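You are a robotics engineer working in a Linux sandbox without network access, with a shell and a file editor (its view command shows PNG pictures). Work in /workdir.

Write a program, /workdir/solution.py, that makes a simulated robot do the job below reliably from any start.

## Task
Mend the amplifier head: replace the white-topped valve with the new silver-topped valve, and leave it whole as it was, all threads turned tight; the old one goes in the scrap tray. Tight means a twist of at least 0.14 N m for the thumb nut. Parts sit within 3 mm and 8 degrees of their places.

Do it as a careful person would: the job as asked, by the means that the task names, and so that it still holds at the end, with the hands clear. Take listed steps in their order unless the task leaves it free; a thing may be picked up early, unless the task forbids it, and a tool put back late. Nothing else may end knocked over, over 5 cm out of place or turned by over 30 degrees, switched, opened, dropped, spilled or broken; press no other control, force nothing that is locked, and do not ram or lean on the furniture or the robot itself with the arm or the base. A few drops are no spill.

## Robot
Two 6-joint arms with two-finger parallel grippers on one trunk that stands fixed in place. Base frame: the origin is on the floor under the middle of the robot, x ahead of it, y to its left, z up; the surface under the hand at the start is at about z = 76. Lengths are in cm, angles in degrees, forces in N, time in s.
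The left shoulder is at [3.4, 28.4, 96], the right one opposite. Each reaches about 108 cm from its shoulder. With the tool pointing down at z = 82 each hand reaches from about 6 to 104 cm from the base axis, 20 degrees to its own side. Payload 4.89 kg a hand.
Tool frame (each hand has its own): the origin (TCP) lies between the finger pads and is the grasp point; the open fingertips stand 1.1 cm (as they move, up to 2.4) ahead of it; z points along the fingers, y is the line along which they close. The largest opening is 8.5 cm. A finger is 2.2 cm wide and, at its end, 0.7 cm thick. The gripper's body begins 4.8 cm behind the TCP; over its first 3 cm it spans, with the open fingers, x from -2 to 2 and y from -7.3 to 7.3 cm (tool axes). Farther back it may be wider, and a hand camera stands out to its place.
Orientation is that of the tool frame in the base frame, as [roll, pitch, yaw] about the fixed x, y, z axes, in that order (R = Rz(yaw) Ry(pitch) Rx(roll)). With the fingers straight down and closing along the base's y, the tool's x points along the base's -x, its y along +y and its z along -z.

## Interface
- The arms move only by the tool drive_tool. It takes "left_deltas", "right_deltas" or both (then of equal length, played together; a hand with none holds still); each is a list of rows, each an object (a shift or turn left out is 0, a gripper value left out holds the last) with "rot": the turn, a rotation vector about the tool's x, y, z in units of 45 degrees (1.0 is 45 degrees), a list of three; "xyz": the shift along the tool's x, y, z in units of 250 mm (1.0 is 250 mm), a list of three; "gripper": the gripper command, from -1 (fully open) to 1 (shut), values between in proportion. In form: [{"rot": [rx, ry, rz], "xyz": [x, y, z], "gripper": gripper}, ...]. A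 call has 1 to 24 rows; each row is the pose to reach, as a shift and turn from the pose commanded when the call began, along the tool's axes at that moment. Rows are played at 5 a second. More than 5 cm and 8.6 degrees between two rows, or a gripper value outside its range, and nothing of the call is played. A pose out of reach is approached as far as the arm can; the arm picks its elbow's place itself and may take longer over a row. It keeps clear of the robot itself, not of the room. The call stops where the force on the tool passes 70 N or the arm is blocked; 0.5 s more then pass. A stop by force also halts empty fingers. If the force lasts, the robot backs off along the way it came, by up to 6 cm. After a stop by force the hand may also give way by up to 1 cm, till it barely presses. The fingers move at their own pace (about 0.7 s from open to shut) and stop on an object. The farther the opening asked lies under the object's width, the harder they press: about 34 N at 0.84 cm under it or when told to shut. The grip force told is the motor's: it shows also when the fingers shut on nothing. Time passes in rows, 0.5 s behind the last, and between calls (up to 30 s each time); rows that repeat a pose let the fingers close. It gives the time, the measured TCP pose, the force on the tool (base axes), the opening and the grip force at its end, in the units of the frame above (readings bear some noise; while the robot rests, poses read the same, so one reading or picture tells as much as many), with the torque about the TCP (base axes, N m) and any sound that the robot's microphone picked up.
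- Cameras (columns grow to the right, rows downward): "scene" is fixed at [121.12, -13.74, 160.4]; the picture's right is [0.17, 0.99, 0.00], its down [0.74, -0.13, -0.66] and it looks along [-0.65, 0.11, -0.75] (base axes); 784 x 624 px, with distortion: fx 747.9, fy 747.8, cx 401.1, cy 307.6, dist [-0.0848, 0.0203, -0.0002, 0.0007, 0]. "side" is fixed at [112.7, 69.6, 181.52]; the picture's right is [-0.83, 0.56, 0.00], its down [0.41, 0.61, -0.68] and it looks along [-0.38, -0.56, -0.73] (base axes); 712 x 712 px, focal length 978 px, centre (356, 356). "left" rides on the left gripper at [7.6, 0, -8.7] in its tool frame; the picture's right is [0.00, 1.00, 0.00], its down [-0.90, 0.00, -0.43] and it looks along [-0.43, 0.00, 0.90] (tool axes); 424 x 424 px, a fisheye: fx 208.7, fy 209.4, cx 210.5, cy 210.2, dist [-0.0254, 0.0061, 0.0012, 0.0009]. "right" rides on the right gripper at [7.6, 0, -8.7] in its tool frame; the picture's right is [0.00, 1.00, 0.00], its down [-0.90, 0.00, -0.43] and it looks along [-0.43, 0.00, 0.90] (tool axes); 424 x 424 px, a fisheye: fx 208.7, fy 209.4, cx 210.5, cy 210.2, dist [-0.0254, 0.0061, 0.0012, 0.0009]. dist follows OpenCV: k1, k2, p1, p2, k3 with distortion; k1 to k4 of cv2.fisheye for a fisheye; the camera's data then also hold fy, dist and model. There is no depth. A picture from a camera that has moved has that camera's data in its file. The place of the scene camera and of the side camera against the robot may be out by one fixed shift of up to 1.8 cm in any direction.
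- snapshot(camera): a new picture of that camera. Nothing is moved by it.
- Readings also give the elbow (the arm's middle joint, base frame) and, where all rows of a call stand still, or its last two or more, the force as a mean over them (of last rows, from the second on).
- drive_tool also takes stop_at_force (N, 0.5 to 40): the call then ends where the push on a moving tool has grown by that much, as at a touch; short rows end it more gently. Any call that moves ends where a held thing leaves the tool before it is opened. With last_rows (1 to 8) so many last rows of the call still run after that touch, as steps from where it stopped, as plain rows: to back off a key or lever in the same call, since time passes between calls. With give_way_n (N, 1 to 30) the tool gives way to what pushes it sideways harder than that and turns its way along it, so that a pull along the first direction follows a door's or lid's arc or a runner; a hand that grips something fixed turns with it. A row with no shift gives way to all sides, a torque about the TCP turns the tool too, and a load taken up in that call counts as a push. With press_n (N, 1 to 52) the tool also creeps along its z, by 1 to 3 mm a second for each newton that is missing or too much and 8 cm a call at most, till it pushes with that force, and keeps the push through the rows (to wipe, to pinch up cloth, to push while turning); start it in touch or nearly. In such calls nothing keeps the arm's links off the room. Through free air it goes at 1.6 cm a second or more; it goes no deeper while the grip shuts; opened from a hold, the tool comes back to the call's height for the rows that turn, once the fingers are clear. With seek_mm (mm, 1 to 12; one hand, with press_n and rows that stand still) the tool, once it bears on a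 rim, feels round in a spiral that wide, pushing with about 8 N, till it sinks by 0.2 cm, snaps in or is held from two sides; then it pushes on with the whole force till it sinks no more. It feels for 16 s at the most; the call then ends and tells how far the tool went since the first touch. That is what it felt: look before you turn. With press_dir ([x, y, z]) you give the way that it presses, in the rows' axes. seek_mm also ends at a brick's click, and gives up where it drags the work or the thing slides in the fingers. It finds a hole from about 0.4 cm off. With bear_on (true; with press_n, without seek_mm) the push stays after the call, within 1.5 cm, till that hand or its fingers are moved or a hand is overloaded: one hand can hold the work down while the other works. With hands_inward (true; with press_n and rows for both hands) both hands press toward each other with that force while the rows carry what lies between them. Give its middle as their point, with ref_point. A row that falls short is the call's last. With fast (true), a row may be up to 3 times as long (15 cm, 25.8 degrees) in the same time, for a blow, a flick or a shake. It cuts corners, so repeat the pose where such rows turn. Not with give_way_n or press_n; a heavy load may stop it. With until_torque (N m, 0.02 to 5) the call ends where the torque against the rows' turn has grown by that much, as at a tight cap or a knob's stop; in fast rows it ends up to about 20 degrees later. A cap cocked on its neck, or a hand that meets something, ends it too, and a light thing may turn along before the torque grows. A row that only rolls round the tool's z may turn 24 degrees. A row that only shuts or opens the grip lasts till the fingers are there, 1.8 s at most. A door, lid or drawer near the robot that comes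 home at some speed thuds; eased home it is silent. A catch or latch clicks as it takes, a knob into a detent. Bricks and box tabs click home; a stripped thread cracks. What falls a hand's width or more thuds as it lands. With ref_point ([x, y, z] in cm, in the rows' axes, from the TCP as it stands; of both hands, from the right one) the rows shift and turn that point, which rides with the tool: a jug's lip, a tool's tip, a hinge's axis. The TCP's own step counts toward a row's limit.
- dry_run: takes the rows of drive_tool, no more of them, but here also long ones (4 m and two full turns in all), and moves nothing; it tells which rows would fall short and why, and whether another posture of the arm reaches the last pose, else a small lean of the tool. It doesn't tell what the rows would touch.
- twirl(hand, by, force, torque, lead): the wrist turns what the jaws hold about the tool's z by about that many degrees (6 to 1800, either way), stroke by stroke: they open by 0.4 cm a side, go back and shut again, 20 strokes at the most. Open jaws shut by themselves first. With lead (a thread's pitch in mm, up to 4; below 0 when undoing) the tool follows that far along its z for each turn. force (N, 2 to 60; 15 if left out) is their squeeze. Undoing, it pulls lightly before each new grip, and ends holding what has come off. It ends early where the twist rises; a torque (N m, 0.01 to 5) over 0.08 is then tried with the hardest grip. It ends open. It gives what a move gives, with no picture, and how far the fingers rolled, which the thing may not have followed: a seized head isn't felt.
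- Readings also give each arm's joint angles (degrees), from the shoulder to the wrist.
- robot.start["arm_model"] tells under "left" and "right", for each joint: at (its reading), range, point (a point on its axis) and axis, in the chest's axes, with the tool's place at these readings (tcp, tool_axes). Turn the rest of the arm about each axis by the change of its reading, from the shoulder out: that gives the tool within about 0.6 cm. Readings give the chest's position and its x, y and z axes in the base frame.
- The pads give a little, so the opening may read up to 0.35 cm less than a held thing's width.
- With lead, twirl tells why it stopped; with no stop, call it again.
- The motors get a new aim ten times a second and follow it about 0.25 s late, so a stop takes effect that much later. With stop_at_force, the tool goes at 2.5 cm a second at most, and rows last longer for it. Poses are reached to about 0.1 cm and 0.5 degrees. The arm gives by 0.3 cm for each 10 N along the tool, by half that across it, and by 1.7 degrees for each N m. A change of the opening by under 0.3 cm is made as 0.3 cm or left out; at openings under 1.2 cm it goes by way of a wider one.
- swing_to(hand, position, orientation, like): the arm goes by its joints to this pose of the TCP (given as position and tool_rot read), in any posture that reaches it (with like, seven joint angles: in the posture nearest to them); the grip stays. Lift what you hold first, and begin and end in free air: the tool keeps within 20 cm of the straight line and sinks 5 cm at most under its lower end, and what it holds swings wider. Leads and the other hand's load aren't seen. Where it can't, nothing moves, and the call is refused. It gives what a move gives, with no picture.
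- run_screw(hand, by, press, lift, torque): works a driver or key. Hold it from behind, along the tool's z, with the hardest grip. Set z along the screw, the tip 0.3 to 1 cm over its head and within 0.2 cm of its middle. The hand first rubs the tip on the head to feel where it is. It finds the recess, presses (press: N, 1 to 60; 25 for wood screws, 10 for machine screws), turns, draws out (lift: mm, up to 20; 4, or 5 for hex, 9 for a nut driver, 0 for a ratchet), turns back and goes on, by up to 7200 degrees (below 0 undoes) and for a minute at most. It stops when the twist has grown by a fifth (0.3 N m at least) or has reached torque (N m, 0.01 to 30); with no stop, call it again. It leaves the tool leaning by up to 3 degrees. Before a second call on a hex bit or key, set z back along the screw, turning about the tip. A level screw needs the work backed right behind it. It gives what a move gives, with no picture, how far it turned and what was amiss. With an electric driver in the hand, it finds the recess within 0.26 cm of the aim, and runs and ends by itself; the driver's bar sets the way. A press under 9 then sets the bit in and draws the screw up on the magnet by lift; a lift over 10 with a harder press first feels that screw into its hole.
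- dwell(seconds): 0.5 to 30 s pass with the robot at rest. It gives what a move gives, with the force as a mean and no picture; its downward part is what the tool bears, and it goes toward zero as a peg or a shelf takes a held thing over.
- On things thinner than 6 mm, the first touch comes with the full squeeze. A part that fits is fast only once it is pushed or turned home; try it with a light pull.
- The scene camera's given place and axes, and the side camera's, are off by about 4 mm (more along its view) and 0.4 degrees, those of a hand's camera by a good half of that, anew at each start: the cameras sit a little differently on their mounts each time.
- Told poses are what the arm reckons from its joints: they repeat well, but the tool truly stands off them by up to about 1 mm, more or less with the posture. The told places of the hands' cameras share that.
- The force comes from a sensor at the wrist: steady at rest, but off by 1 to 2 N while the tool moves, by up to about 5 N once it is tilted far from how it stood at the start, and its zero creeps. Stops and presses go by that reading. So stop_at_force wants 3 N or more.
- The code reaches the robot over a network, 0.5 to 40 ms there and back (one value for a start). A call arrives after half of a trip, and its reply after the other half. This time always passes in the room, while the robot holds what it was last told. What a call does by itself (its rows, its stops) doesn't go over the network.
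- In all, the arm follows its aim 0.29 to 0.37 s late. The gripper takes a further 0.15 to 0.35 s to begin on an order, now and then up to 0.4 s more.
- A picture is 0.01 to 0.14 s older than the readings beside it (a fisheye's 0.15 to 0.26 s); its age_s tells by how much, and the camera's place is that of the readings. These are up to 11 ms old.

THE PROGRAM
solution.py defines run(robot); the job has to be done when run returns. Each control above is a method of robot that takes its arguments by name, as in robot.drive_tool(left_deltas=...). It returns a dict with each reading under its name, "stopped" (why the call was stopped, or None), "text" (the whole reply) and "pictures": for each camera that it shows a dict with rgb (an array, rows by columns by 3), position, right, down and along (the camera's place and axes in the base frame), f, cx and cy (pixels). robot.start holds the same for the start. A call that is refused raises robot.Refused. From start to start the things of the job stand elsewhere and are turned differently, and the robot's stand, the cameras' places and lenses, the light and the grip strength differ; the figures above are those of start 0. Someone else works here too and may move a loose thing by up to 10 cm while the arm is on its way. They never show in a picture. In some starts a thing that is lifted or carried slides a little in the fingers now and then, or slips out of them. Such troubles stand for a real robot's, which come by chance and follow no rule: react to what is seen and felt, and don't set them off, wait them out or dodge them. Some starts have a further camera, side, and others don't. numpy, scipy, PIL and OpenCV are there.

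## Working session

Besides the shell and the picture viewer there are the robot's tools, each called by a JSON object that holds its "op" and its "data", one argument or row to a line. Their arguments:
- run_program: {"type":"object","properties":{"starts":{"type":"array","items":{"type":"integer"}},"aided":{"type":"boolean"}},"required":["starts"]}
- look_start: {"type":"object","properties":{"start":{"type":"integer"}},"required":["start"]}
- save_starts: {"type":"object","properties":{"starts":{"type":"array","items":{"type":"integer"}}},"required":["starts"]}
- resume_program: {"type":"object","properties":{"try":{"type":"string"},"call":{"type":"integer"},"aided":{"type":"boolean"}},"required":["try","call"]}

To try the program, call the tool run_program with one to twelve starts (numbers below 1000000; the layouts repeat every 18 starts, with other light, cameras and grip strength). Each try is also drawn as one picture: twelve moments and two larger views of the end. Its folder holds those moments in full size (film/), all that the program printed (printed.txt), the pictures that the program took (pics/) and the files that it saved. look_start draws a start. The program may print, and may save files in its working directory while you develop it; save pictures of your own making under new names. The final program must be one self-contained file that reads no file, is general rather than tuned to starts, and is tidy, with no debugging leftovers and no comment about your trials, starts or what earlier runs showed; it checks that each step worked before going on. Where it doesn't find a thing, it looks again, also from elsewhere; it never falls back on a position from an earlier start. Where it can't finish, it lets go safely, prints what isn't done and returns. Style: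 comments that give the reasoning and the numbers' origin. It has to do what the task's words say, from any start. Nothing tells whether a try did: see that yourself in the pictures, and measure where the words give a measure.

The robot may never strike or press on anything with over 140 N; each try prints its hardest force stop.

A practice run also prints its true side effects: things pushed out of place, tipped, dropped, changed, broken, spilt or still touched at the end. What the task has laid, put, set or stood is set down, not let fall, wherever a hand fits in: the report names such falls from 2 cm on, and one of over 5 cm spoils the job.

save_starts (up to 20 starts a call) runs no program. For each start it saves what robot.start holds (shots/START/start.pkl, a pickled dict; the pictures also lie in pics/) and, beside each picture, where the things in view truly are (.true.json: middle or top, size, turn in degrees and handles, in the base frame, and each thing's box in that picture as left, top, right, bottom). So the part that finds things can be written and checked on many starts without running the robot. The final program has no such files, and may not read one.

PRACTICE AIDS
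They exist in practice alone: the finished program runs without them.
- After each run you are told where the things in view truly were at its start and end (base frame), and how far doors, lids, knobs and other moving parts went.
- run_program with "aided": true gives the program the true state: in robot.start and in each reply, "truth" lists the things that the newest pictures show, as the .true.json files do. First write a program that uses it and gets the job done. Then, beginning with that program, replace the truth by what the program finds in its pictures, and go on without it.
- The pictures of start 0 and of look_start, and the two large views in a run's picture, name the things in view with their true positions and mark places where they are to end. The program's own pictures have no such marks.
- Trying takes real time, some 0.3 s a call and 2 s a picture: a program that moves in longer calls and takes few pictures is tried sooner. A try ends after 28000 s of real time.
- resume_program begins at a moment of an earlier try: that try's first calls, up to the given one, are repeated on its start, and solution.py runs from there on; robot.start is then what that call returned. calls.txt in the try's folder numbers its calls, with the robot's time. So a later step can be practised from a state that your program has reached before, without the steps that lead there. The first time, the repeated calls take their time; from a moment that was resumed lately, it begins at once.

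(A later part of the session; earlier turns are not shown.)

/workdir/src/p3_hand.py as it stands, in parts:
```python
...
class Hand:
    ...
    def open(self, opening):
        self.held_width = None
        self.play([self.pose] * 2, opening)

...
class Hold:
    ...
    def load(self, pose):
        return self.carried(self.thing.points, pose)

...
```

```bash
cd /workdir; cat src/p6_job.py src/dbg.py; cat dev/build.sh dev/off.py dev/lg dev/pre.py dev/maps.py; ls runs
```

```text
# ------------------------------------------------------------------------------------------ job

NUT_GRIP = 2.55           # the TCP over a gripped nut's foot
LEAD_IN = 0.57            # a loose nut sinks so far onto its stud before the thread takes it
TIGHT = 0.22              # N m; half as much again as the task's 0.14
HOME = 29.0               # N; the task's firmest push fits take 30
LAYING_LEAN = 60.0        # the most that the hand can lean and stay clear of the bench


class Job(Handling):

    def __init__(self, robot):
        super().__init__(robot)
        self.nut_height = {}      # by hand: how the tight nut and the seated cage felt at first
        self.cage_height = {}
        self.socket_end = None    # the end of the amp (-1 or 1) whose valve is to be swapped

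    def feel_height(self, hand, z, opening, yaw=0.0):
        """Rest the fingertips, one each side of the hand's stud, on what is near height z; returns the TCP's height."""
        pose = hand.unwound(Pose(at_height(hand.stud, z + fingertip(opening)), yaw))
        self.use(hand).travel(pose.shifted(UP * 2.0), opening, height=self.low_road(hand, pose))
        hand.open(opening)
        if not hand.feel(pose.shifted(-UP * 0.8), step=0.15):
            return -np.inf
        hand.press(4)
        return hand.place[2]

    @staticmethod
    def low_road(hand, pose):
        """The height for the way to a pose: no need to go up if the hand is over it already."""
        return TRAVEL_HEIGHT if gap(hand.pose.place, pose.place) > 1 else pose.place[2] + 2.0

    # ---- the nuts

    def spin(self, hand, strokes, way):
        """Run a loose nut along its thread in long light strokes; way is 1 to undo and -1 to do up.

        The light grip slips before it could strain the thread. It ends early where the nut resists.
        """
        arm = hand.wrist(hand.pose)[0]
        for _ in range(strokes):
            start = Pose(at_height(hand.stud, hand.pose.place[2]), arm - 150 * way)
            hand.open(3.2)
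            hand.move(replace(start, yaw=hand.pose.yaw))
            hand.follow(hand.line(hand.pose, start, 1.0, roll_step=22))
            hand.play([start] * 2, 2 * NUT_RADIUS - 0.3)
            end = replace(start, yaw=arm + 150 * way).shifted(UP * way * THREAD_PITCH_MM / 10 * 300 / 360)
            stopped = hand.follow(hand.line(start, end, 1.0, roll_step=22), until_torque=0.08)
            if stopped and 'left the tool' not in stopped:       # so light a grip can pass for none
                break

    def grip_nut_at(self, hand, foot):
        """Bring the open fingers round the nut on the hand's stud, whose foot is at this height."""
        pose = Pose(at_height(hand.stud, foot + NUT_GRIP), hand.pose.yaw)
        hand.open(3.6)
        hand.move(pose.shifted(UP * 0.5))
        hand.true_up()
        hand.move(pose)

    def nut_off(self, hand):
        self.nut_height[hand] = self.feel_height(hand, NUT_TOP, 1.3)
        dbg('nut felt', self.nut_height[hand]) #dbg
        if self.nut_height[hand] == -np.inf:
            raise Trouble(f'the {hand.name} nut is not felt where it was seen')
        hand.move(hand.pose.shifted(UP * 1.0))
        self.grip_nut_at(hand, CAGE_TOP)
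        hand.twirl(-120)
        self.spin(hand, 6, 1)             # five turns of the six that it takes; twirl feels the end
        self.take_nut_off(hand)

    def take_nut_off(self, hand):
        """Undo the nut between the fingers and lay it on the transformer beside it, a short way from its stud."""
        if not any('come off' in hand.twirl(-900)[0] for _ in range(4)):
            raise Trouble(f'the {hand.name} nut does not come off')
        name, transformer = f'{hand.name} nut', self.things[f'{hand.name} transformer']
        shelf = Thing(NUT, at_height(transformer.place, transformer.top), self.amp.yaw)

        def goal(hold):
            return self.in_place_of(hold, shelf)

        hold = Hold(hand, name, Thing(NUT, hand.place - UP * NUT_GRIP), replace(hand.pose, lean=0.0), 2 * NUT_RADIUS)
        try:
            hand.grasp(hold.width)
            if not (move := self.plan([hold], goal)):
                raise Trouble(f'there is no way to put the {name} down')
            self.shift(*move)
        except Lost:
            dbg('again', name) #dbg
            self.forget(name)
            self.bring(name, goal, self.set_down, [0])

    def nut_on(self, hand):
        on_tip = Thing(NUT, at_height(hand.stud, STUD_TOP))
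        self.bring(f'{hand.name} nut', lambda hold: self.in_place_of(hold, on_tip) if hold.hand is hand else [],
                   self.screw_down, [0])

    def screw_down(self, hold, on_tip):
        hand = hold.hand
        hand.true_up()
        hand.feel(on_tip.shifted(-UP * 1.2), step=0.15)
        dbg('nut touch', hand.place - on_tip.place) #dbg
        if hand.place[2] > on_tip.place[2] - LEAD_IN + 0.2:
            hand.press(6, seek_mm=4)
            dbg('nut seek', hand.place - on_tip.place) #dbg
        self.grip_nut_at(hand, STUD_TOP - LEAD_IN)
        hand.twirl(280, torque=TIGHT)
        if hand.width < hold.width:
            raise Lost('the nut has not stayed on its stud')
        self.spin(hand, 5, -1)
        # It is tight when a fresh stroke meets the torque at once, and straight when it is as low as it was.
        tight = any('torque' in why and rolled < 30 for why, rolled in (hand.twirl(900, torque=TIGHT) for _ in range(6)))
        hand.open(3.6)
        hand.move(hand.pose.shifted(UP * 2.5))
        high = self.feel_height(hand, NUT_TOP, 1.3) - self.nut_height[hand]
        dbg('nut done', tight, high) #dbg
        hand.move(hand.pose.shifted(UP * 1.0))
        if high == -np.inf:
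            raise Lost('the nut has not stayed on its stud')
        if not tight or high > 0.15:
            self.grip_nut_at(hand, CAGE_TOP + high)
            self.take_nut_off(hand)
            raise Lost('the nut did not run down its thread')
        self.things[hold.name] = Thing(NUT, hand.stud)

    # ---- the cage

    def feel_cage(self, hand):
        return self.feel_height(hand, CAGE_TOP, 3.0, self.amp.yaw)

    def cage_off(self):
        for hand in self.hands:
            self.cage_height[hand] = self.feel_cage(hand)
        dbg('cage felt', list(self.cage_height.values())) #dbg
        self.things['old valve'], self.things['kept valve'] = (self.socket(self.right, end) for end in (-1, 1))
        self.park_cage(seated=True)

    def park_cage(self, seated=False):
        self.bring('cage', self.on_bench(self.amp.point([0, -11, 0])), self.set_down, seated=seated)

    def cage_on(self):
        self.bring('cage', lambda hold: self.in_place_of(hold, self.cage_seat(hold.hand)), self.seat_cage,
                   prepare=self.keep_valves_home)

    def seat_cage(self, hold, seat):
        hand = hold.hand
        if hand.feel(seat.shifted(UP * 3.0), step=0.5):
            self.set_aside(hold)
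            raise Lost('the cage does not go over the valves')
        hand.true_up()
        hand.feel(seat.shifted(-UP * 0.8), step=0.15)
        dbg('cage touch', hand.place - seat.place) #dbg
        if hand.place[2] > seat.place[2] + 0.7:      # its lid is on the studs' tips
            hand.press(10, seek_mm=5)
            dbg('cage seek', hand.place - seat.place) #dbg
        hand.release(hold.opening)
        self.things['cage'] = self.cage_seat(hand)
        dbg_truth('cage', self.things['cage'], hand) #dbg
        if not any(all([self.cage_is_down(other) for other in self.hands]) for _ in range(3)):
            raise Lost('the cage does not sit down')
        if self.valve_popped():
            raise Lost('a valve has come loose under the cage')

    def cage_is_down(self, hand):
        """Whether the cage is down at this hand's stud. If it rides on the stud's shoulder, rub it about."""
        high = self.feel_cage(hand) - self.cage_height[hand]
        dbg('cage end', hand.name, high) #dbg
        if high > 0.1:
            star = [hand.pose.shifted(0.3 * heading(155 * k)) for k in range(7) for _ in range(3)]
            hand.press(5, star + [hand.pose] * 3)
            dbg('rubbed', hand.place[2] - self.cage_height[hand]) #dbg
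        return abs(high) <= 0.1

    # ---- the swap

    def socket(self, hand, end):
        """A valve seated at one end of the amp, as a hand reckons it."""
        seat = self.cage_seat(hand)
        return Thing(STANDING_VALVE, at_height(seat.point([end * SOCKET_OFFSET, 0, 0]), VALVE_TOP - VALVE_LENGTH), seat.yaw)

    def find_white_top(self):
        hand = self.nearer_hand(self.amp.place)
        for yaw in (0, 30, -30):
            view = self.look_at(self.amp.place, yaw, TRAVEL_HEIGHT)
            white = {end: whiteness(view, self.socket(hand, end)) for end in (-1, 1)}
            dbg('white', white) #dbg
            if max(white.values()) > 2 * min(white.values()):
                return max(white, key=white.get)
        raise Trouble('neither valve shows a white top')

    def old_valve_out(self):
        self.socket_end = self.find_white_top()
        hand = self.nearer_hand(self.find('tray').place)
        self.things['old valve'], self.things['kept valve'] = (self.socket(hand, end * self.socket_end) for end in (1, -1))
        # Taken with the hand leaning back, it lies nearly flat once the hand leans forward.
        self.bring('old valve', self.into_tray, self.lay_in_tray, sorted(LEANS), seated=True)

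    def into_tray(self, hold):
        tipped = LAYING_LEAN - hold.pose.lean if hold.thing.shape is STANDING_VALVE else 0.0
        spot = at_height(self.things['tray'].place, TRAY_FLOOR)
        return self.roomiest(hold, [hold.onto(spot, turned, tipped) for turned in range(0, 360, 15)])

    def lay_in_tray(self, hold, pose):
        tray = self.things['tray']
        seen = fit([hold.hand.look()], tray, is_yellow, self.screens('tray', TABLE), 12.0)
        dbg('tray from the hand', tray.place, seen.place, seen.yaw, seen.score) #dbg
        if seen.score > 0.8 * KINDS['tray'].least[TRAY] and gap(seen.place, tray.place) > 2.0:      # it has been moved
            self.things['tray'] = seen
            pose = next(iter(self.into_tray(hold)), pose)
            self.carry(hold, pose)
        self.set_down(hold, pose)
        self.things.pop('old valve', None)
        view = self.look_at(self.things['tray'].place)
        dbg_truth('old valve', tray) #dbg
        if filled_area(view, self.things['tray']) < 8.0:     # a valve covers 20 cm2, but its glass mirrors the tray
            raise Lost('the old valve is not in the tray')

    def socket_of(self, name, hand):
        return self.socket(hand, self.socket_end if name == 'new valve' else -self.socket_end)

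    def valve_in(self, name):
        self.bring(name, lambda hold: self.in_place_of(hold, self.socket_of(name, hold.hand)), self.push_home)

    def push_home(self, hold, seat):
        hand = hold.hand
        hand.move(seat.shifted(UP * 2.0))
        hand.true_up()
        self.hush()
        hand.feel(seat.shifted(-UP * 0.8), step=0.15)
        dbg('valve touch', hand.place - seat.place) #dbg
        for _ in range(2):
            if hand.place[2] > seat.place[2] + 0.5:  # its pins are on the socket's rim
                hand.press(10, seek_mm=5)
                dbg('valve seek', hand.place - seat.place) #dbg
            hand.press(HOME, [hand.pose] * 10)
            dbg('valve pushed', hand.place - seat.place, hand.heard.strip()) #dbg
            if 'snap' in hand.heard:
                break
        else:
            self.set_aside(hold)
            raise Lost('the valve does not snap in')
        hand.move(hand.pose.shifted(UP * 0.05))
        hand.release(hold.opening)
        self.things[hold.name] = self.socket_of(hold.name, hand)
        dbg_truth('new valve', self.things[hold.name], hand) #dbg

    def hush(self):
        for hand in self.hands:
            hand.heard = ''

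    def valve_popped(self):
        """A valve pops as it leaves its seat, and snaps as it goes home."""
        return any('pop' in hand.heard.split('snap')[-1] for hand in self.hands)

    def keep_valves_home(self):
        """A knock has loosened a valve, but which? Press on each with the shut fingertips."""
        if not self.valve_popped():
            return
        if self.things['cage'].place[2] > TABLE + 1.0:
            self.park_cage()
        hand = self.nearer_hand(self.amp.place)
        for name in ('new valve', 'kept valve'):
            top = Pose(at_height(self.socket_of(name, hand).place, VALVE_TOP + fingertip(0)))
            self.use(hand).travel(top.shifted(UP * 2.5), 0.0)
            if hand.feel(top.shifted(-UP * 0.6)):
                hand.press(HOME, [hand.pose] * 10)
                dbg('valve pressed', name, hand.place - top.place, hand.heard.strip()) #dbg
                hand.move(top.shifted(UP * 2.5))
            else:
                self.forget(name)
                self.valve_in(name)
        self.hush()

    # ---- all of it

    def steps(self):
        return [('find the amplifier', self.survey),
                ('find the new valve', lambda: self.find('new valve')),
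                ('undo the left nut', lambda: self.nut_off(self.left)),
                ('undo the right nut', lambda: self.nut_off(self.right)),
                ('take the cage off', self.cage_off),
                ('put the old valve in the scrap tray', self.old_valve_out),
                ('push the new valve home', lambda: self.valve_in('new valve')),
                ('put the cage on', self.cage_on),
                ('tighten the left nut', lambda: self.nut_on(self.left)),
                ('tighten the right nut', lambda: self.nut_on(self.right))]

    def stand_back(self):
        """Clear the hands. One that cannot set its load down stays where it is rather than drop it."""
        for hand in self.hands:
            with contextlib.suppress(Trouble, hand.robot.Refused):
                hand.let_go()
                hand.travel(hand.rest)


def run(robot):
    dbg_start(robot) #dbg
    job = Job(robot)
    steps = job.steps()
    try:
        while steps:
            dbg('STEP', steps[0][0]) #dbg
            steps[0][1]()
            del steps[0]
        print('Done: the new valve is home, the old one is in the tray, and both nuts are tight.')
    except (Trouble, robot.Refused) as trouble:
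        dbg_fail() #dbg
        print(f'Stopped because {trouble}. Not done: {"; ".join(words for words, _ in steps)}.')
    except Exception: dbg_fail(); print('BUG') #dbg
    job.stand_back()
    dbg_end(job) #dbg

import time, traceback, pickle
np.set_printoptions(precision=2, suppress=True, linewidth=250, legacy='1.25')
_D = {'t': 0.0, 'n': 0, 'truth': [], 'log': None}
def _f(x):
    if isinstance(x, (float, np.floating)): return f'{x:.2f}'
    if isinstance(x, (list, tuple)): return '(' + ' '.join(_f(y) for y in x) + ')'
    if isinstance(x, dict): return ' '.join(f'{k}={_f(v)}' for k, v in x.items())
    return str(x)
def dbg(*a, mark='*'):
    if _D['log'] is None: _D['log'] = open('log.txt', 'w')
    _D['log'].write(f"{mark}{_D['n']} [{_D['t']:.0f}] " + ' '.join(_f(x) for x in a) + '\n'); _D['log'].flush()
def dbg_start(robot):
    _D['robot'] = robot; _D['t0'] = time.time()
    for name in ('drive_tool', 'snapshot', 'twirl', 'dwell', 'dry_run'):
        def wrapped(_g=getattr(robot, name), _name=name, **kw):
            r = _g(**kw); _D['n'] += 1
            _D['t'] = r.get('time_s', _D['t'])
            if _name == 'dry_run': _D['dry'] = r['text'][:200]
            if _name == 'snapshot':
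                _D['truth'] = r.get('truth', []); dbg('snap', kw['camera'], mark=' ')
            return r
        setattr(robot, name, wrapped)
def dbg_call(h, poses, opening, options):
    r = h.reply
    extra = {k: v for k, v in r.items() if k not in ('text', 'truth', 'pictures', 'time_s', 'stopped') and not k.startswith(('left_', 'right_', 'chest')) and 'allow a turn' not in k}
    goal = '' if poses is None else f'{len(poses)}x {poses[-1].place} {poses[-1].yaw:.0f} {poses[-1].lean:.0f} err {h.place - poses[-1].place}'
    dbg(h.name[0], goal or h.place, f'o={opening} w={h.width} gf={r[h.name + "_grasp_force"]} f={r[h.name + "_contact_force"]} m={r[h.name + "_moment"][2]}', {k: v for k, v in options.items() if k != 'press_dir'}, extra, r['stopped'] or '', mark='!' if extra.get('heard') or (r['stopped'] and 'stop_at_force' not in options) or poses is None else ' ')
def dbg_truth(name, thing, hand=None):
    if hand is not None: hand.robot.snapshot(camera=hand.name)
    key = _key(name)
    t = [t for t in _D['truth'] if t['name'].startswith(key)]
    if hand is None and t: t = [min(t, key=lambda t: gap(t['centre'], thing.place))]
    dbg('  truth', name, thing.place, thing.yaw, [(np.array(x['centre']), x['yaw'], x['tilt']) for x in t])
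def dbg_fail(): dbg(traceback.format_exc()[-1200:])
def dbg_end(job):
    dbg('END real', time.time() - _D['t0'])
def dbg_held(hold, tag):
    h = hold.hand
    if 'truth' not in _D['robot'].start: return
    _D['robot'].snapshot(camera=h.name)
    p = hold.load(h.pose); mid = (p.min(axis=0) + p.max(axis=0)) / 2
    t = [t for t in _D['truth'] if 'centre' in t and gap(t['centre'], mid) < 12 and t['name'].startswith(_key(hold.name))]
    if not t: return dbg('   held', tag, 'none', mark='+')
    t = min(t, key=lambda t: np.linalg.norm(np.array(t['centre']) - mid))
    dbg('   held', tag, t['name'][:8], (np.array(t['centre']) - mid), f"w={h.width} yaw {t['yaw']:.0f} tilt {t['tilt']} hand {h.pose.yaw:.0f} {h.pose.lean:.0f}", mark='+')
def _key(name): return {'new valve': 'silver', 'old valve': 'white', 'cage': 'valve cage', 'tray': 'scrap tray', 'holder': 'valve holder'}.get(name, 'thumb nut')
def dbg_shape(t): return ([k for k, v in globals().items() if v is t.shape] + ['T' + k for k, v in TRANSFORMERS.items() if v is t.shape])[0]
def dbg_map(s):
    im = np.dstack([s.bare * 200] * 3).astype(np.uint8)
    im[..., 2] = np.maximum(im[..., 2], s.bench.cover([p for t in s.things.values() for p in t.parts()]) * 255)
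    cv2.imwrite('map.png', cv2.resize(im[::-1, ::-1], None, fx=2, fy=2, interpolation=cv2.INTER_NEAREST))
    pickle.dump({'bare': s.bare, 'things': {k: (dbg_shape(t), t.place, t.yaw) for k, t in s.things.items()}, 'hands': [(h.mount, h.studs) for h in s.hands]}, open('state.pkl', 'wb'))
def dbg_lost(h):
    dbg('LOST', h.name, h.place, h.width)
    if 'truth' not in _D['robot'].start: return
    _D['robot'].dwell(seconds=2); _D['robot'].snapshot(camera='scene')
    dbg('  all', [(t['name'][:8], np.array(t['centre']), t['yaw'], t['tilt']) for t in _D['truth'] if t['name'].startswith(('silver', 'white', 'valve c', 'thumb'))])
#!/bin/bash
# build.sh dev|final
cd /workdir
if [ "$1" = final ]; then cat src/p[1-6]*.py | grep -v '#dbg' > solution.py; else cat src/p[1-6]*.py src/dbg.py $2 > solution.py; fi
python3 -m py_compile solution.py && wc -l solution.py
import sys,pickle,os
os.chdir('/tmp')
src=''.join(open(f'/workdir/src/{f}').read() for f in sorted(os.listdir('/workdir/src')) if f.startswith('p'))+open('/workdir/src/dbg.py').read()+open('/workdir/dev/pre.py').read()
exec(src)
class Fake:
    Refused=RuntimeError
    def __init__(s,n): s.start=pickle.load(open(f'/workdir/shots/{n}/start.pkl','rb'))
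    drive_tool=snapshot=twirl=dwell=dry_run=None
def offline(run): return boot(Fake(int(run.split('start')[1])%18),run)
#!/bin/bash
grep '^[*!+]' runs/$1/log.txt | grep -v "whiteness" | cut -c1-${2:-230}

def boot(robot, run):
    dbg_start(robot)
    if 'arm_model' not in robot.start: robot.start['arm_model']=pickle.load(open('/workdir/shots/0/start.pkl','rb'))['arm_model']
    robot.start.setdefault('chest position',[0,0,96])
    job=Job(robot)
    st=pickle.load(open(f'/workdir/runs/{run}/state.pkl','rb'))
    job.bare=st['bare']
    for k,(s,p,y) in st['things'].items():
        job.things[k]=Thing(TRANSFORMERS[k.split()[0]] if 'transformer' in k else globals()[s],p,y)
    for h,(m,s) in zip(job.hands,st['hands']): h.mount,h.studs=m,s
    rel=(job.bench.points-job.amp.place)@heading(job.amp.yaw+90)
    job.bare&=rel<19
    job.beyond_edge=[replace(job.amp, shape=Shape([block(140.0, 50.0, 0.0, 0.0, y=19.5 + 25.0)]))]
    log=open(f'/workdir/runs/{run}/log.txt').read()
    import re
    nf=[float(x) for x in re.findall(r'nut felt (\S+)',log)]
    job.nut_height=dict(zip((job.left,job.right),nf))
    m=re.search(r'cage felt \((\S+) (\S+)\)',log)
    if m: job.cage_height={job.right:float(m.group(1)),job.left:float(m.group(2))}
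    m=re.search(r'white -1=(\S+) 1=(\S+)',log)
    if m: job.socket_end=-1 if float(m.group(1))>float(m.group(2)) else 1
    return job
def go(job, steps):
    try:
        for s in steps: dbg('STEP'); s()
        print('done')
    except Exception as e: dbg_fail(); print('FAIL',repr(e))
    job.stand_back(); dbg_end(job)
def show(robot, tag, names=('thumb',), cam='scene'):
    robot.snapshot(camera=cam)
    print(tag,[(t['name'][:7],np.array(t['centre']),t['yaw'],t['tilt']) for t in _D['truth'] if t['name'].startswith(names)])
exec(open('dev/vt.py').read())
RUNS=[r.split('/')[-1] for r in sorted(glob.glob('runs/027_*')+glob.glob('runs/029_*'))]
def survey_views(run):
    P,log=run_pics(run); M=mounts(log)
    end=[int(l[1:].split()[0]) for l in log if ' edge ' in l][0]
    st=pickle.load(open(f'runs/{run}/state.pkl','rb'))
    things={k:Thing(TRANSFORMERS[k.split()[0]] if 'transformer' in k else globals()[s],p,y) for k,(s,p,y) in st['things'].items()}
    return [mview(P[k],M) for k in P if k<=end][2:],things
002_start0
003_start0
004_start0
005_start0
006_start0
007_start0
008_start0
009_start0
010_start0
011_start0
012_start0
012_start1
012_start10
012_start11
012_start2
012_start3
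012_start4
012_start5
012_start6
012_start7
012_start8
012_start9
013_start0
013_start1
013_start3
013_start4
014_start0
014_start1
014_start3
014_start4
015_start10
015_start11
015_start12
015_start13
015_start14
015_start2
015_start3
015_start5
015_start6
015_start7
015_start8
015_start9
016_start7
017_start7
018_start7
019_start7
020_start7
021_start5
022_start0
023_start7
024_start5
025_start0
025_start11
025_start7
026_start7
027_start0
027_start1
027_start10
027_start11
027_start12
027_start14
027_start3
027_start4
027_start6
027_start8
028_start4
029_start1
029_start11
029_start13
029_start15
029_start16
029_start17
029_start2
029_start25
029_start28
029_start4
029_start5
029_start9
```

```bash
cd /workdir; dev/lg 029_start4 260 | grep -v "dry run" | tail -50; echo; grep -c "dry run" runs/029_start*/log.txt; tail -30 runs/029_start4/log.txt | cut -c1-250
```

```text
*0 [0] STEP find the amplifier
*22 [30] mount right [ 0.04  0.28 -0.88  0.01 -0.07  0.02] [[53.48 -5.56 90.06]
*39 [62] mount left [ 0.05 -0.07 -0.28 -0.05  0.    0.18] [[53.54 -5.28 90.09]
*54 [96] edge 19.65
*54 [96] STEP find the new valve
*58 [103] find new valve ((LYING_VALVE [53.07 12.51 86.15] 255.81 0.52) (LYING_VALVE [54.83  5.92 89.  ] 277.96 0.49) (LYING_VALVE [58.05 30.62 76.  ] 172.70 0.76) (STANDING_VALVE [59.2  30.67 76.  ] 0.00 0.73) (STANDING_VALVE [55.5  31.13 76.  ] 0.00 0.60))
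*64 [114] confirm ((LYING_VALVE [58.03 30.7  76.  ] 171.94 0.76) (STANDING_VALVE [58.96 31.62 76.  ] 0.00 0.56))
*64 [114]   truth new valve [58.03 30.7  76.  ] 171.94 (([58.  30.4 77.6] -127.00 92))
*64 [114] STEP undo the left nut
*68 [124] nut felt 92.57
!73 [140] l [53.46  5.42 91.55] o=None w=3.27 gf=0.1 f=[0.1, -0.8, -0.1] m=0.01 by=-120 fingers rolled=-120.00 strokes=2 
!104 [242] l [53.49  5.39 92.58] o=None w=2.05 gf=35.8 f=[-0.4, -0.3, -0.6] m=0.0 by=-900 fingers rolled=-360.00 strokes=3 it has come off its thread and is still held
*106 [243] carry left nut left [53.49  5.39 92.58] -> [54.87 10.12 88.7 ] 89.79 0.00 lowest max 91.20 7
+110 [248]    held carried thumb nu [ 0.03 -0.02  0.15] w=2.05 yaw -23 tilt 0 hand 90 0
*112 [252] set down [-0.03 -0.02  0.  ]
*115 [255] STEP undo the right nut
*121 [270] nut felt 92.50
!126 [285] r [53.46 -5.35 91.56] o=None w=3.27 gf=0.1 f=[-0.4, 0.3, -0.6] m=0.0 by=-120 fingers rolled=-120.00 strokes=2 
!157 [372] r [53.41 -5.38 92.64] o=None w=2.05 gf=35.6 f=[0.2, 0.7, -1.3] m=-0.01 by=-900 fingers rolled=-180.00 strokes=2 it has come off its thread and is still held
*159 [373] carry right nut right [53.41 -5.38 92.64] -> [ 54.8  -10.18  87.7 ] 89.79 0.00 lowest max 91.20 14
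+163 [379]    held carried thumb nu [ 0.   -0.12 -0.05] w=2.05 yaw -158 tilt 0 hand 90 0
*165 [382] set down [-0.02 -0.03  0.06]
*168 [385] STEP take the cage off
*179 [408] cage felt (91.31 91.38)
+188 [424]    held grasp valve ca [-0.03  0.03  0.  ] w=5.55 yaw -90 tilt 0 hand 90 0
*188 [424] carry cage right [53.53 -0.03 88.5 ] -> [69.5  6.  83.5] 29.79 0.00 lowest max 91.20 13
+192 [431]    held carried valve ca [ 0.   0.1 -0.1] w=5.55 yaw -150 tilt 0 hand 30 0
*194 [437] set down [ 0.02  0.07 -0.  ]
*197 [441] STEP put the old valve in the scrap tray
*201 [445] white -1=190.37 1=11.21
*204 [449] find tray ((TRAY [ 48.32 -28.32  76.  ] 116.88 0.84))
*210 [458] confirm ((TRAY [ 48.28 -28.27  76.  ] 116.87 0.84))
*210 [458]   truth tray [ 48.28 -28.27  76.  ] 116.87 (([ 48.2 -28.1  77.4] -63.00 0))
+218 [470]    held grasp white-to [-0.    0.17  0.  ] w=2.85 yaw -90 tilt 0 hand 90 -24
*218 [470] carry old valve right [53.5  -3.02 87.27] -> [ 49.81 -30.95  79.28] -60.31 60.00 lowest max 83.20 42
!219 [472] r 4x [53.5  -3.02 88.77] 90 -24 err [-0.04  0.05  0.01] o=None w=2.85 gf=36.6 f=[0.1, -0.7, -0.9] m=0.0  heard=pop 
+223 [482]    held carried white-to [-0.08  0.07 -0.01] w=2.85 yaw 125 tilt 84 hand -60 60
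*225 [483] tray from the hand [ 48.28 -28.27  76.  ] [ 48.3  -28.35  76.  ] 116.76 0.57
*227 [489] set down [-0.07  0.06  0.03]
*234 [498]   truth old valve [ 48.28 -28.27  76.  ] 116.87 (([ 48.  -28.7  78. ] -142.00 92))
*234 [498] STEP push the new valve home
*243 [510] take new valve [58.03 30.7  76.  ] 171.94 -> [57.68 30.47 76.  ] 170.24 0.70 right 171.94 45.00
*243 [510]   truth new valve [57.68 30.47 76.  ] 170.24 (([58.  30.4 77.6] -127.00 92))
+248 [517]    held grasp silver-t [ 0.29  0.13 -0.1 ] w=2.85 yaw -123 tilt 92 hand 170 45
*248 [517] carry new valve right [55.37 30.86 78.69] -> [57.91 36.49 82.34] 111.94 -45.00 lowest max 80.21 35
*251 [522]  ('push the new valve home', lambda: self.valve_in('new valve')),
*254 [526] END real 641.37

runs/029_start1/log.txt:13
runs/029_start11/log.txt:57
runs/029_start13/log.txt:6
runs/029_start15/log.txt:54
runs/029_start16/log.txt:4
runs/029_start17/log.txt:18
runs/029_start2/log.txt:8
runs/029_start25/log.txt:16
runs/029_start28/log.txt:9
runs/029_start4/log.txt:5
runs/029_start5/log.txt:19
runs/029_start9/log.txt:70
 251 [522] r 24x [45.41 36.18 86.32] 116 -39 err [-1.67 -5.28 -3.71] o=None w=2.85 gf=35.7 f=[0.1, 0.3, -2.8] m=-0.01  right hand out of reach, approached as far as the arm can=row 9 (row 9: the arm would meet the other arm; short by 1.0 cm and 0.0 d
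*251 [522]  ('push the new valve home', lambda: self.valve_in('new valve')),
                                        ~~~~~~~~~~~~~^^^^^^^^^^^^^
  File "solution.py", line 1430, in valve_in
    self.bring(name, lambda hold: self.in_place_of(hold, self.socket_of(name, hold.hand)), self.push_home)
    ~~~~~~~~~~^^^^^^^^^^^^^^^^^^^^^^^^^^^^^^^^^^^^^^^^^^^^^^^^^^^^^^^^^^^^^^^^^^^^^^^^^^^^^^^^^^^^^^^^^^^^
  File "solution.py", line 1158, in bring
    self.rearrange(name, goal, leans)
    ~~~~~~~~~~~~~~^^^^^^^^^^^^^^^^^^^
  File "solution.py", line 1180, in rearrange
    return self.shift(self.take(move[0]), move[1])
           ~~~~~~~~~~^^^^^^^^^^^^^^^^^^^^^^^^^^^^^
  File "solution.py", line 1129, in shift
    self.carry(hold, pose)
    ~~~~~~~~~~^^^^^^^^^^^^
  File "solution.py", line 1112, in carry
    hand.glide(way[1:])
    ~~~~~~~~~~^^^^^^^^^
  File "solution.py", line 683, in glide
    stopped = self.follow(poses, opening)
  File "solution.py", line 676, in follow
    stopped = self.play(poses[k:k + 24], opening, **options)
  File "solution.py", line 665, in play
    raise Trouble(f'the {self.name} hand does not reach far enough')
<run_path>.Trouble: the right hand does not reach far enough

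 252 [524] r 4x [43.74 30.9  82.61] 171 45 err [ 0.02  0.   -0.02] o=None w=2.8 gf=35.7 f=[0.1, 0.4, -2.8] m=-0.02   
 253 [525] r 12x [43.74 30.9  77.  ] 171 45 err [ 0.02 -0.02  5.16] o=None w=2.8 gf=36.3 f=[-0.4, 0.6, -2.3] m=0.0 stop_at_force=4.00 right hand out of reach, approached as far as the arm can=row 2 (row 2: the arm would meet the other arm; short by 0
 254 [526] l 2x [ 48.  45. 110.] 0 0 err [-0.08  0.06 -0.15] o=8.5 w=8.53 gf=0.1 f=[0.2, 0.3, 0.3] m=-0.02   
*254 [526] END real 641.37
```

```bash
cd /workdir; dev/lg 029_start9 260 | grep -v "dry run" | sed -n '30,110p'; cat runs/029_start9/printed.txt | tail -20
```

```text
*201 [468] white -1=172.62 1=13.59
*204 [474] find tray ((TRAY [ 82.92 -27.74  76.  ] 91.87 0.89))
*210 [483] confirm ((TRAY [ 82.89 -27.76  76.  ] 91.78 0.89))
*210 [483]   truth tray [ 82.89 -27.76  76.  ] 91.78 (([ 82.9 -27.8  77.4] -88.00 0))
*268 [511] take old valve [78.38 -7.16 80.2 ] 90.10 -> [80.62 -9.4  80.2 ] 90.10 0.03 right 90.10 0
*268 [511]   truth old valve [80.62 -9.4  80.2 ] 90.10 (([78.5 -7.2 84.2] -90.00 0))
*268 [511] again old valve the old valve is not where it was
*272 [516] find old valve ((LYING_VALVE [78.89 -4.59 81.  ] 290.24 0.55) (STANDING_VALVE [78.33 -6.93 81.  ] 0.00 0.69) (LYING_VALVE [87.25 10.83 84.  ] 34.66 0.55) (STANDING_VALVE [ 89.06 -21.93  76.  ] 0.00 0.55))
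*278 [528] confirm ((LYING_VALVE [78.35 -5.14 81.  ] 274.61 0.50) (STANDING_VALVE [78.29 -6.91 81.  ] 0.00 0.74))
*278 [528]   truth old valve [78.35 -5.14 81.  ] 274.61 (([78.5 -7.2 84.2] -90.00 0))
*282 [534] take old valve [78.35 -5.14 81.  ] -85.39 -> [78.3  -4.84 81.  ] 91.41 0.50 right -85.39 -8
*282 [534]   truth old valve [78.3  -4.84 81.  ] 91.41 (([78.5 -7.2 84.2] -90.00 0))
!286 [542] r 2x [78.31 -4.91 84.15] -89 -8 err [0.07 0.02 0.03] o=0.0 w=2.67 gf=31.3 f=[2.7, 1.3, -0.1] m=-0.02  heard=pop 
+287 [542]    held grasp white-to [ 0.25 -2.37  1.6 ] w=2.67 yaw -90 tilt 0 hand -89 -8
*287 [542] carry old valve right [78.31 -4.91 84.15] -> [ 83.06 -28.11  79.55] -55.39 -8.00 lowest max 91.20 18
!288 [544] r 4x [78.31 -4.91 85.65] -89 -8 err [-0.02 -0.01 -0.01] o=None w=2.6 gf=20.7 f=[0.2, 1.1, -0.5] m=-0.04  heard=pop 
+291 [550]    held carried none
*293 [551] tray from the hand [ 82.99 -27.95  76.  ] [ 82.83 -27.72  76.  ] 91.91 0.71
*295 [556] set down [ 0.03 -0.    0.88]
*302 [564]   truth old valve [ 82.99 -27.95  76.  ] 91.98 (([77.9 -7.8 84.5] -89.00 14))
*302 [564] STEP push the new valve home
*307 [574] take new valve [84.04 20.67 76.  ] -124.16 -> [84.09 20.72 76.  ] -124.13 0.71 left 55.84 0
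*307 [574]   truth new valve [84.09 20.72 76.  ] -124.13 (([84.1 20.7 77.6] -179.00 92))
+312 [582]    held grasp silver-t [-0.02 -0.22  0.  ] w=2.85 yaw 174 tilt 92 hand 56 0
*312 [582] carry new valve left [83.41 19.73 79.16] -> [79.3  24.41 79.16] 55.84 0.00 lowest max 79.70 6
+316 [586]    held carried silver-t [-0.1 -0.2 -0. ] w=2.85 yaw 174 tilt 92 hand 56 0
*318 [592] set down [ 0.01  0.   -0.  ]
*344 [643] take new valve [79.97 25.4  76.  ] -124.16 -> [78.9  25.72 76.  ] -126.49 0.70 right -124.16 45.00
*344 [643]   truth new valve [78.9  25.72 76.  ] -126.49 (([79.3 25.8 77.5] 150.00 92))
+349 [650]    held grasp silver-t [ 0.17  0.18 -0.1 ] w=2.85 yaw 147 tilt 92 hand -126 45
*349 [650] Traceback (most recent call last):
*357 [665] END real 866.50
Stopped because there is no way to carry the new valve. Not done: push the new valve home; put the cage on; tighten the left nut; tighten the right nut.
```

```bash
cd /workdir; grep "dry run" runs/029_start4/log.txt | cut -c1-420; echo; grep "dry run" runs/029_start9/log.txt | cut -c1-420 | sed -n '1,8p;60,70p'; echo; cat runs/029_start*/log.txt | grep "dry run" | grep -o "(row [0-9]*: [a-z ]*[0-9]* [a-z ]*" | sed 's/row [0-9]*: //' | sort | uniq -c
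```

```text
*211 [458] dry run says no old valve right [53.5  -3.02 87.27] 89.69 -24 [ 46.75 -25.58  79.28] 119.69 60.00 right hand would fall short: row 20, 21, 22 (row 20: the arm would meet the robot's body; short by 0.6 cm and 2.0 degrees; another posture of the arm reaches the last pose)
*235 [498] dry run says no new valve right [54.72 31.17 78.69] 171.94 45.00 [57.91 36.49 83.34] 111.94 -45.00 right hand would fall short: row 13, 14 (row 13: the arm would meet the other arm; short by 0.7 cm and 0.0 degrees; another posture of the arm reaches the last pose)
*236 [498] dry run says no new valve right [54.72 31.17 78.69] 171.94 45.00 [57.35 36.42 83.34] 81.94 -45.00 right hand would fall short: row 13 (row 13: the arm would meet the other arm; short by 0.7 cm and 0.0 degrees; another posture of the arm reaches the last pose)
*237 [498] dry run says no new valve right [54.72 31.17 78.69] 171.94 45.00 [56.83 36.64 83.34] 51.94 -45.00 right hand would fall short: row 13, 14 (row 13: the arm would meet the other arm; short by 2.2 cm and 0.0 degrees; another posture of the arm reaches the last pose)
*238 [498] dry run says no new valve right [54.72 31.17 78.69] 171.94 45.00 [56.49 37.09 83.34] 21.94 -45.00 right hand would fall short: row 13, 14 (row 13: the arm would meet the other arm; short by 2.2 cm and 0.0 degrees; another posture of the arm reaches the last pose)

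*211 [483] dry run says no old valve right [78.38 -7.81 87.27] 90.10 -24 [ 82.9  -30.77  79.28] -89.90 60.00 right hand would fall short: row 18, 19, 20, 21, 22, 23, 24 (row 18: joint 6 at its end (1 is at the shoulder); short by 1.5 cm and 147.0 degrees; another posture of the arm reaches the last pose)
*212 [483] dry run says no old valve right [78.38 -7.81 87.27] 90.10 -24 [ 83.76 -30.7   79.28] -74.90 60.00 right hand would fall short: row 19, 20, 21, 22, 23, 24 (row 19: joint 6 at its end (1 is at the shoulder); short by 1.2 cm and 138.0 degrees; another posture of the arm reaches the last pose)
*213 [483] dry run says no old valve right [78.38 -7.81 87.27] 90.10 -24 [ 82.02 -30.7   79.28] -104.90 60.00 right hand would fall short: row 18, 19, 20, 21, 22, 23, 24 (row 18: joint 6 at its end (1 is at the shoulder); short by 1.1 cm and 138.0 degrees; another posture of the arm reaches the last pose)
*214 [483] dry run says no old valve right [78.38 -6.5  87.27] -89.90 -24 [ 82.9  -30.77  79.28] -89.90 60.00 right hand would fall short: row 7, 8, 9, 10, 11, 12, 13, 14, 15, 16, 17, 18, 19, 20, 21, 22, 23, 24 (row 7: joint 6 at its end (1 is at the shoulder); short by 1.0 cm and 119.0 degrees; another postu
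*215 [483] dry run says no old valve right [78.38 -6.5  87.27] -89.90 -24 [ 83.76 -30.7   79.28] -74.90 60.00 right hand would fall short: row 7, 8, 9, 10, 11, 12, 13, 14, 15, 16, 17, 18, 19, 20, 21, 22, 23, 24 (row 7: joint 6 at its end (1 is at the shoulder); short by 1.0 cm and 119.0 degrees; another postu
*216 [483] dry run says no old valve right [78.38 -6.5  87.27] -89.90 -24 [ 82.02 -30.7   79.28] -104.90 60.00 right hand would fall short: row 7, 8, 9, 10, 11, 12, 13, 14, 15, 16, 17, 18, 19, 20, 21, 22, 23, 24 (row 7: joint 6 at its end (1 is at the shoulder); short by 1.0 cm and 119.0 degrees; another postu
*217 [483] dry run says no old valve right [78.38 -7.6  87.35] 90.10 -16 [ 82.9  -30.76  79.87] -89.90 60.00 right hand would fall short: row 18, 19, 20, 21, 22, 23, 24 (row 18: joint 6 at its end (1 is at the shoulder); short by 1.2 cm and 148.0 degrees; another posture of the arm reaches the last pose)
*218 [483] dry run says no old valve right [78.38 -7.6  87.35] 90.10 -16 [ 83.75 -30.67  79.87] -74.90 60.00 right hand would fall short: row 19, 20, 21, 22, 23, 24 (row 19: joint 6 at its end (1 is at the shoulder); short by 1.3 cm and 139.0 degrees; another posture of the arm reaches the last pose)
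*327 [596] dry run says no new valve left [79.16 24.21 78.69] -124.16 45.00 [80.08 26.59 81.44] -94.16 -45.00 left hand would fall short: row 8, 9, 10, 11 (row 8: joint 6 at its end (1 is at the shoulder); short by 0.9 cm and 60.0 degrees; another posture of the arm reaches the last pose)
*328 [596] dry run says no new valve left [79.16 24.21 78.69] -124.16 45.00 [79.52 26.48 81.44] -64.16 -45.00 left hand would fall short: row 8, 9, 10, 11 (row 8: joint 6 at its end (1 is at the shoulder); short by 0.9 cm and 60.0 degrees; another posture of the arm reaches the last pose)
*329 [596] dry run says no new valve left [79.16 24.21 78.69] -124.16 45.00 [79.1  26.11 81.44] -34.16 -45.00 left hand would fall short: row 8, 9, 10, 11 (row 8: joint 6 at its end (1 is at the shoulder); short by 0.9 cm and 60.0 degrees; another posture of the arm reaches the last pose)
*330 [596] dry run says no new valve left [78.09 22.64 78.69] -124.16 45.00 [80.61 26.4  83.34] -124.16 -45.00 left hand would fall short: row 8, 9, 10, 11, 12, 13, 14, 15, 16, 17, 18, 19, 20, 21, 22, 23, 24 (row 8: joint 6 at its end (1 is at the shoulder); short by 1.0 cm and 61.0 degrees; another posture of
*331 [596] dry run says no new valve left [78.09 22.64 78.69] -124.16 45.00 [80.08 26.59 83.34] -94.16 -45.00 left hand would fall short: row 8, 9, 10, 11 (row 8: joint 6 at its end (1 is at the shoulder); short by 1.0 cm and 61.0 degrees; another posture of the arm reaches the last pose)
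*332 [596] dry run says no new valve left [78.09 22.64 78.69] -124.16 45.00 [79.52 26.48 83.34] -64.16 -45.00 left hand would fall short: row 8, 9, 10, 11 (row 8: joint 6 at its end (1 is at the shoulder); short by 1.0 cm and 61.0 degrees; another posture of the arm reaches the last pose)
*333 [596] dry run says no new valve left [78.09 22.64 78.69] -124.16 45.00 [79.1  26.11 83.34] -34.16 -45.00 left hand would fall short: row 8, 9, 10, 11 (row 8: joint 6 at its end (1 is at the shoulder); short by 1.0 cm and 61.0 degrees; another posture of the arm reaches the last pose)
*334 [596] dry run says no new valve left [80.41 26.04 78.67] -124.16 45.00 [80.6  26.39 79.22] -124.16 -45.00 left hand would fall short: row 8, 9, 10, 11, 12, 13, 14, 15, 16, 17, 18, 19, 20, 21, 22, 23, 24 (row 8: joint 6 at its end (1 is at the shoulder); short by 0.9 cm and 58.0 degrees; another posture of
*335 [596] dry run says no new valve left [80.41 26.04 78.67] -124.16 45.00 [80.08 26.57 79.22] -94.16 -45.00 left hand would fall short: row 8, 9, 10, 11 (row 8: joint 6 at its end (1 is at the shoulder); short by 0.9 cm and 58.0 degrees; another posture of the arm reaches the last pose)
*336 [596] dry run says no new valve left [80.41 26.04 78.67] -124.16 45.00 [79.53 26.47 79.22] -64.16 -45.00 left hand would fall short: row 8, 9, 10, 11 (row 8: joint 6 at its end (1 is at the shoulder); short by 0.9 cm and 58.0 degrees; another posture of the arm reaches the last pose)
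*337 [596] dry run says no new valve left [80.41 26.04 78.67] -124.16 45.00 [79.11 26.1  79.22] -34.16 -45.00 left hand would fall short: row 8, 9, 10, 11 (row 8: joint 6 at its end (1 is at the shoulder); short by 0.9 cm and 58.0 degrees; another posture of the arm reaches the last pose)

      9 (joint 3 at its end 
    261 (joint 6 at its end 
      4 (the arm would meet the other arm
      5 (the arm would meet the robot
```

```bash
cd /workdir; python3 - <<'E'
import pickle
s=pickle.load(open('shots/4/start.pkl','rb'))
import pprint
pprint.pprint(s['arm_model'])
print([k for k in s])
E
grep -n "dry_run" -r dev/*.py | head; cat runs/028_start4/printed.txt | cut -c1-900 | head -20
```

```text
{'left': {'at': [-1.01, 0.78, 0.0, 87.86, 88.69, 90.0, -1.0],
          'axis': [[0.0, 0.0, -1.0],
                   [-0.0177, 0.9998, 0.0],
                   [0.0, 0.0, 0.0],
                   [-0.0177, 0.9998, 0.0],
                   [0.0177, -0.9998, 0.0],
                   [0.9998, 0.0177, 0.0009],
                   [-0.0009, -0.0001, 1.0]],
          'point': [[6.0, 42.0, 0.0],
                    [6.24, 28.2, 0.0],
                    [6.24, 28.2, 0.0],
                    [6.59, 41.31, 42.5],
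                    [45.77, 42.0, 43.43],
                    [46.0, 29.31, 43.43],
                    [56.01, 29.48, 33.44]],
          'range': [[-170.0, 170.0],
                    [-95.0, 112.0],
                    [0.0, 0.0],
                    [2.0, 164.0],
                    [-66.0, 273.0],
                    [-170.0, 170.0],
                    [-175.0, 175.0]],
          'slides': [False, False, False, False, False, False, False],
          'tcp': [56.02, 29.49, 19.23],
          'tool_axes': [[-1.0, -0.0003, -0.0009],
                        [-0.0003, 1.0, 0.0001],
                        [0.0009, 0.0001, -1.0]]},
 'right': {'at': [13.08, 3.5, 0.0, 83.09, 86.54, 89.99, 13.08],
           'axis': [[0.0, 0.0, 1.0],
                    [-0.2263, 0.9741, 0.0],
                    [0.0, 0.0, 0.0],
                    [-0.2263, 0.9741, 0.0],
                    [0.2263, -0.9741, 0.0],
                    [-0.9741, -0.2263, 0.0009],
                    [-0.0009, 0.0, -1.0]],
           'point': [[6.0, -42.0, 0.0],
                     [2.88, -28.56, 0.0],
                     [2.88, -28.56, 0.0],
                     [8.37, -40.73, 42.42],
                     [46.49, -31.88, 44.75],
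                     [43.61, -19.51, 44.75],
                     [53.35, -17.24, 34.74]],
           'range': [[-170.0, 170.0],
                     [-95.0, 112.0],
                     [0.0, 0.0],
                     [2.0, 164.0],
                     [-66.0, 273.0],
                     [-170.0, 170.0],
                     [-175.0, 175.0]],
           'slides': [False, False, False, False, False, False, False],
           'tcp': [53.33, -17.24, 20.54],
           'tool_axes': [[-1.0, 0.0001, 0.0009],
                         [0.0001, 1.0, 0.0],
                         [-0.0009, 0.0, -1.0]]}}
['stopped', 'text', 'time_s', 'left_position', 'left_tool_rot', 'left_contact_force', 'left_moment', 'left_width', 'left_grasp_force', 'left_joint angles', 'left_elbow', 'right_position', 'right_tool_rot', 'right_contact_force', 'right_moment', 'right_width', 'right_grasp_force', 'right_joint angles', 'right_elbow', 'chest position', 'chest axes', 'pictures', 'arm_model']
dev/off.py:8:    drive_tool=snapshot=twirl=dwell=dry_run=None
dev/x2.py:3:        t=time.time(); r=robot.dry_run(right_deltas=rows); print(time.time()-t, r)
0.13200592994689941 {'stopped': None, 'text': 'every row is in reach', 'every row is in reach': '', 'truth': [{'name': 'valve cage', 'centre': [53.5, 0.0, 85.0], 'size': [13.4, 5.6, 8.0], 'yaw': -90.0, 'tilt': 0, 'foot_top_z': [81.0, 89.0]}, {'name': 'silver-topped valve', 'centre': [53.5, 2.2, 84.2], 'size': [3.2, 3.2, 8.0], 'yaw': -90.0, 'tilt': 0, 'foot_top_z': [80.2, 88.2]}, {'name': 'silver-topped valve', 'centre': [58.0, 30.4, 77.6], 'size': [3.2, 3.2, 8.0], 'yaw': -127.0, 'tilt': 92, 'foot_top_z': [75.7, 79.4]}, {'name': 'thumb nut', 'centre': [53.5, 5.4, 89.5], 'size': [2.2, 2.2, 1.1], 'yaw': -90.0, 'tilt': 0, 'foot_top_z': [89.0, 90.1]}, {'name':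 'thumb nut', 'centre': [53.5, -5.4, 89.5], 'size': [2.2, 2.2, 1.1], 'yaw': -90.0, 'tilt': 0, 'foot_top_z': [89.0, 90.1]}, {'name': 'white-topped valve', 'centre': [53.5, -2.2, 84.2], 'size': [3.2, 3.2, 8.0], 'yaw': -90.0, 'tilt': 0, 'fo
0.3068523406982422 {'stopped': None, 'text': 'right hand would fall short: row 2, 3 (row 2: joint 3 at its end (1 is at the shoulder); short by 43.5 cm and 0.0 degrees; another posture of the arm reaches the last pose)', 'right hand would fall short': 'row 2, 3 (row 2: joint 3 at its end (1 is at the shoulder); short by 43.5 cm and 0.0 degrees; another posture of the arm reaches the last pose)', 'truth': [{'name': 'valve cage', 'centre': [53.5, 0.0, 85.0], 'size': [13.4, 5.6, 8.0], 'yaw': -90.0, 'tilt': 0, 'foot_top_z': [81.0, 89.0]}, {'name': 'silver-topped valve', 'centre': [53.5, 2.2, 84.2], 'size': [3.2, 3.2, 8.0], 'yaw': -90.0, 'tilt': 0, 'foot_top_z': [80.2, 88.2]}, {'name': 'silver-topped valve', 'centre': [58.0, 30.4, 77.6], 'size': [3.2, 3.2, 8.0], 'yaw': -127.0, 'tilt': 92, 'foot_top_z': [75.7, 79.4]}, {'name': 'thumb nut', 'centre': [53.5, 5.4, 89.5], 'size': [2.2, 2.2, 1.1], 
0.20861339569091797 {'stopped': None, 'text': 'right hand would fall short: row 1 (row 1: the arm would meet the other arm; short by 19.5 cm and 0.0 degrees; no clear posture reaches the last pose from here; it does with the tool turned by [21.0, -21.0, 0.0] degrees about the base axes)', 'right hand would fall short': 'row 1 (row 1: the arm would meet the other arm; short by 19.5 cm and 0.0 degrees; no clear posture reaches the last pose from here; it does with the tool turned by [21.0, -21.0, 0.0] degrees about the base axes)', 'truth': [{'name': 'valve cage', 'centre': [53.5, 0.0, 85.0], 'size': [13.4, 5.6, 8.0], 'yaw': -90.0, 'tilt': 0, 'foot_top_z':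 [81.0, 89.0]}, {'name': 'silver-topped valve', 'centre': [53.5, 2.2, 84.2], 'size': [3.2, 3.2, 8.0], 'yaw': -90.0, 'tilt': 0, 'foot_top_z': [80.2, 88.2]}, {'name': 'silver-topped valve', 'centre': [58.0, 30.4, 77.6], 'size': [3.2, 3.2, 8
```

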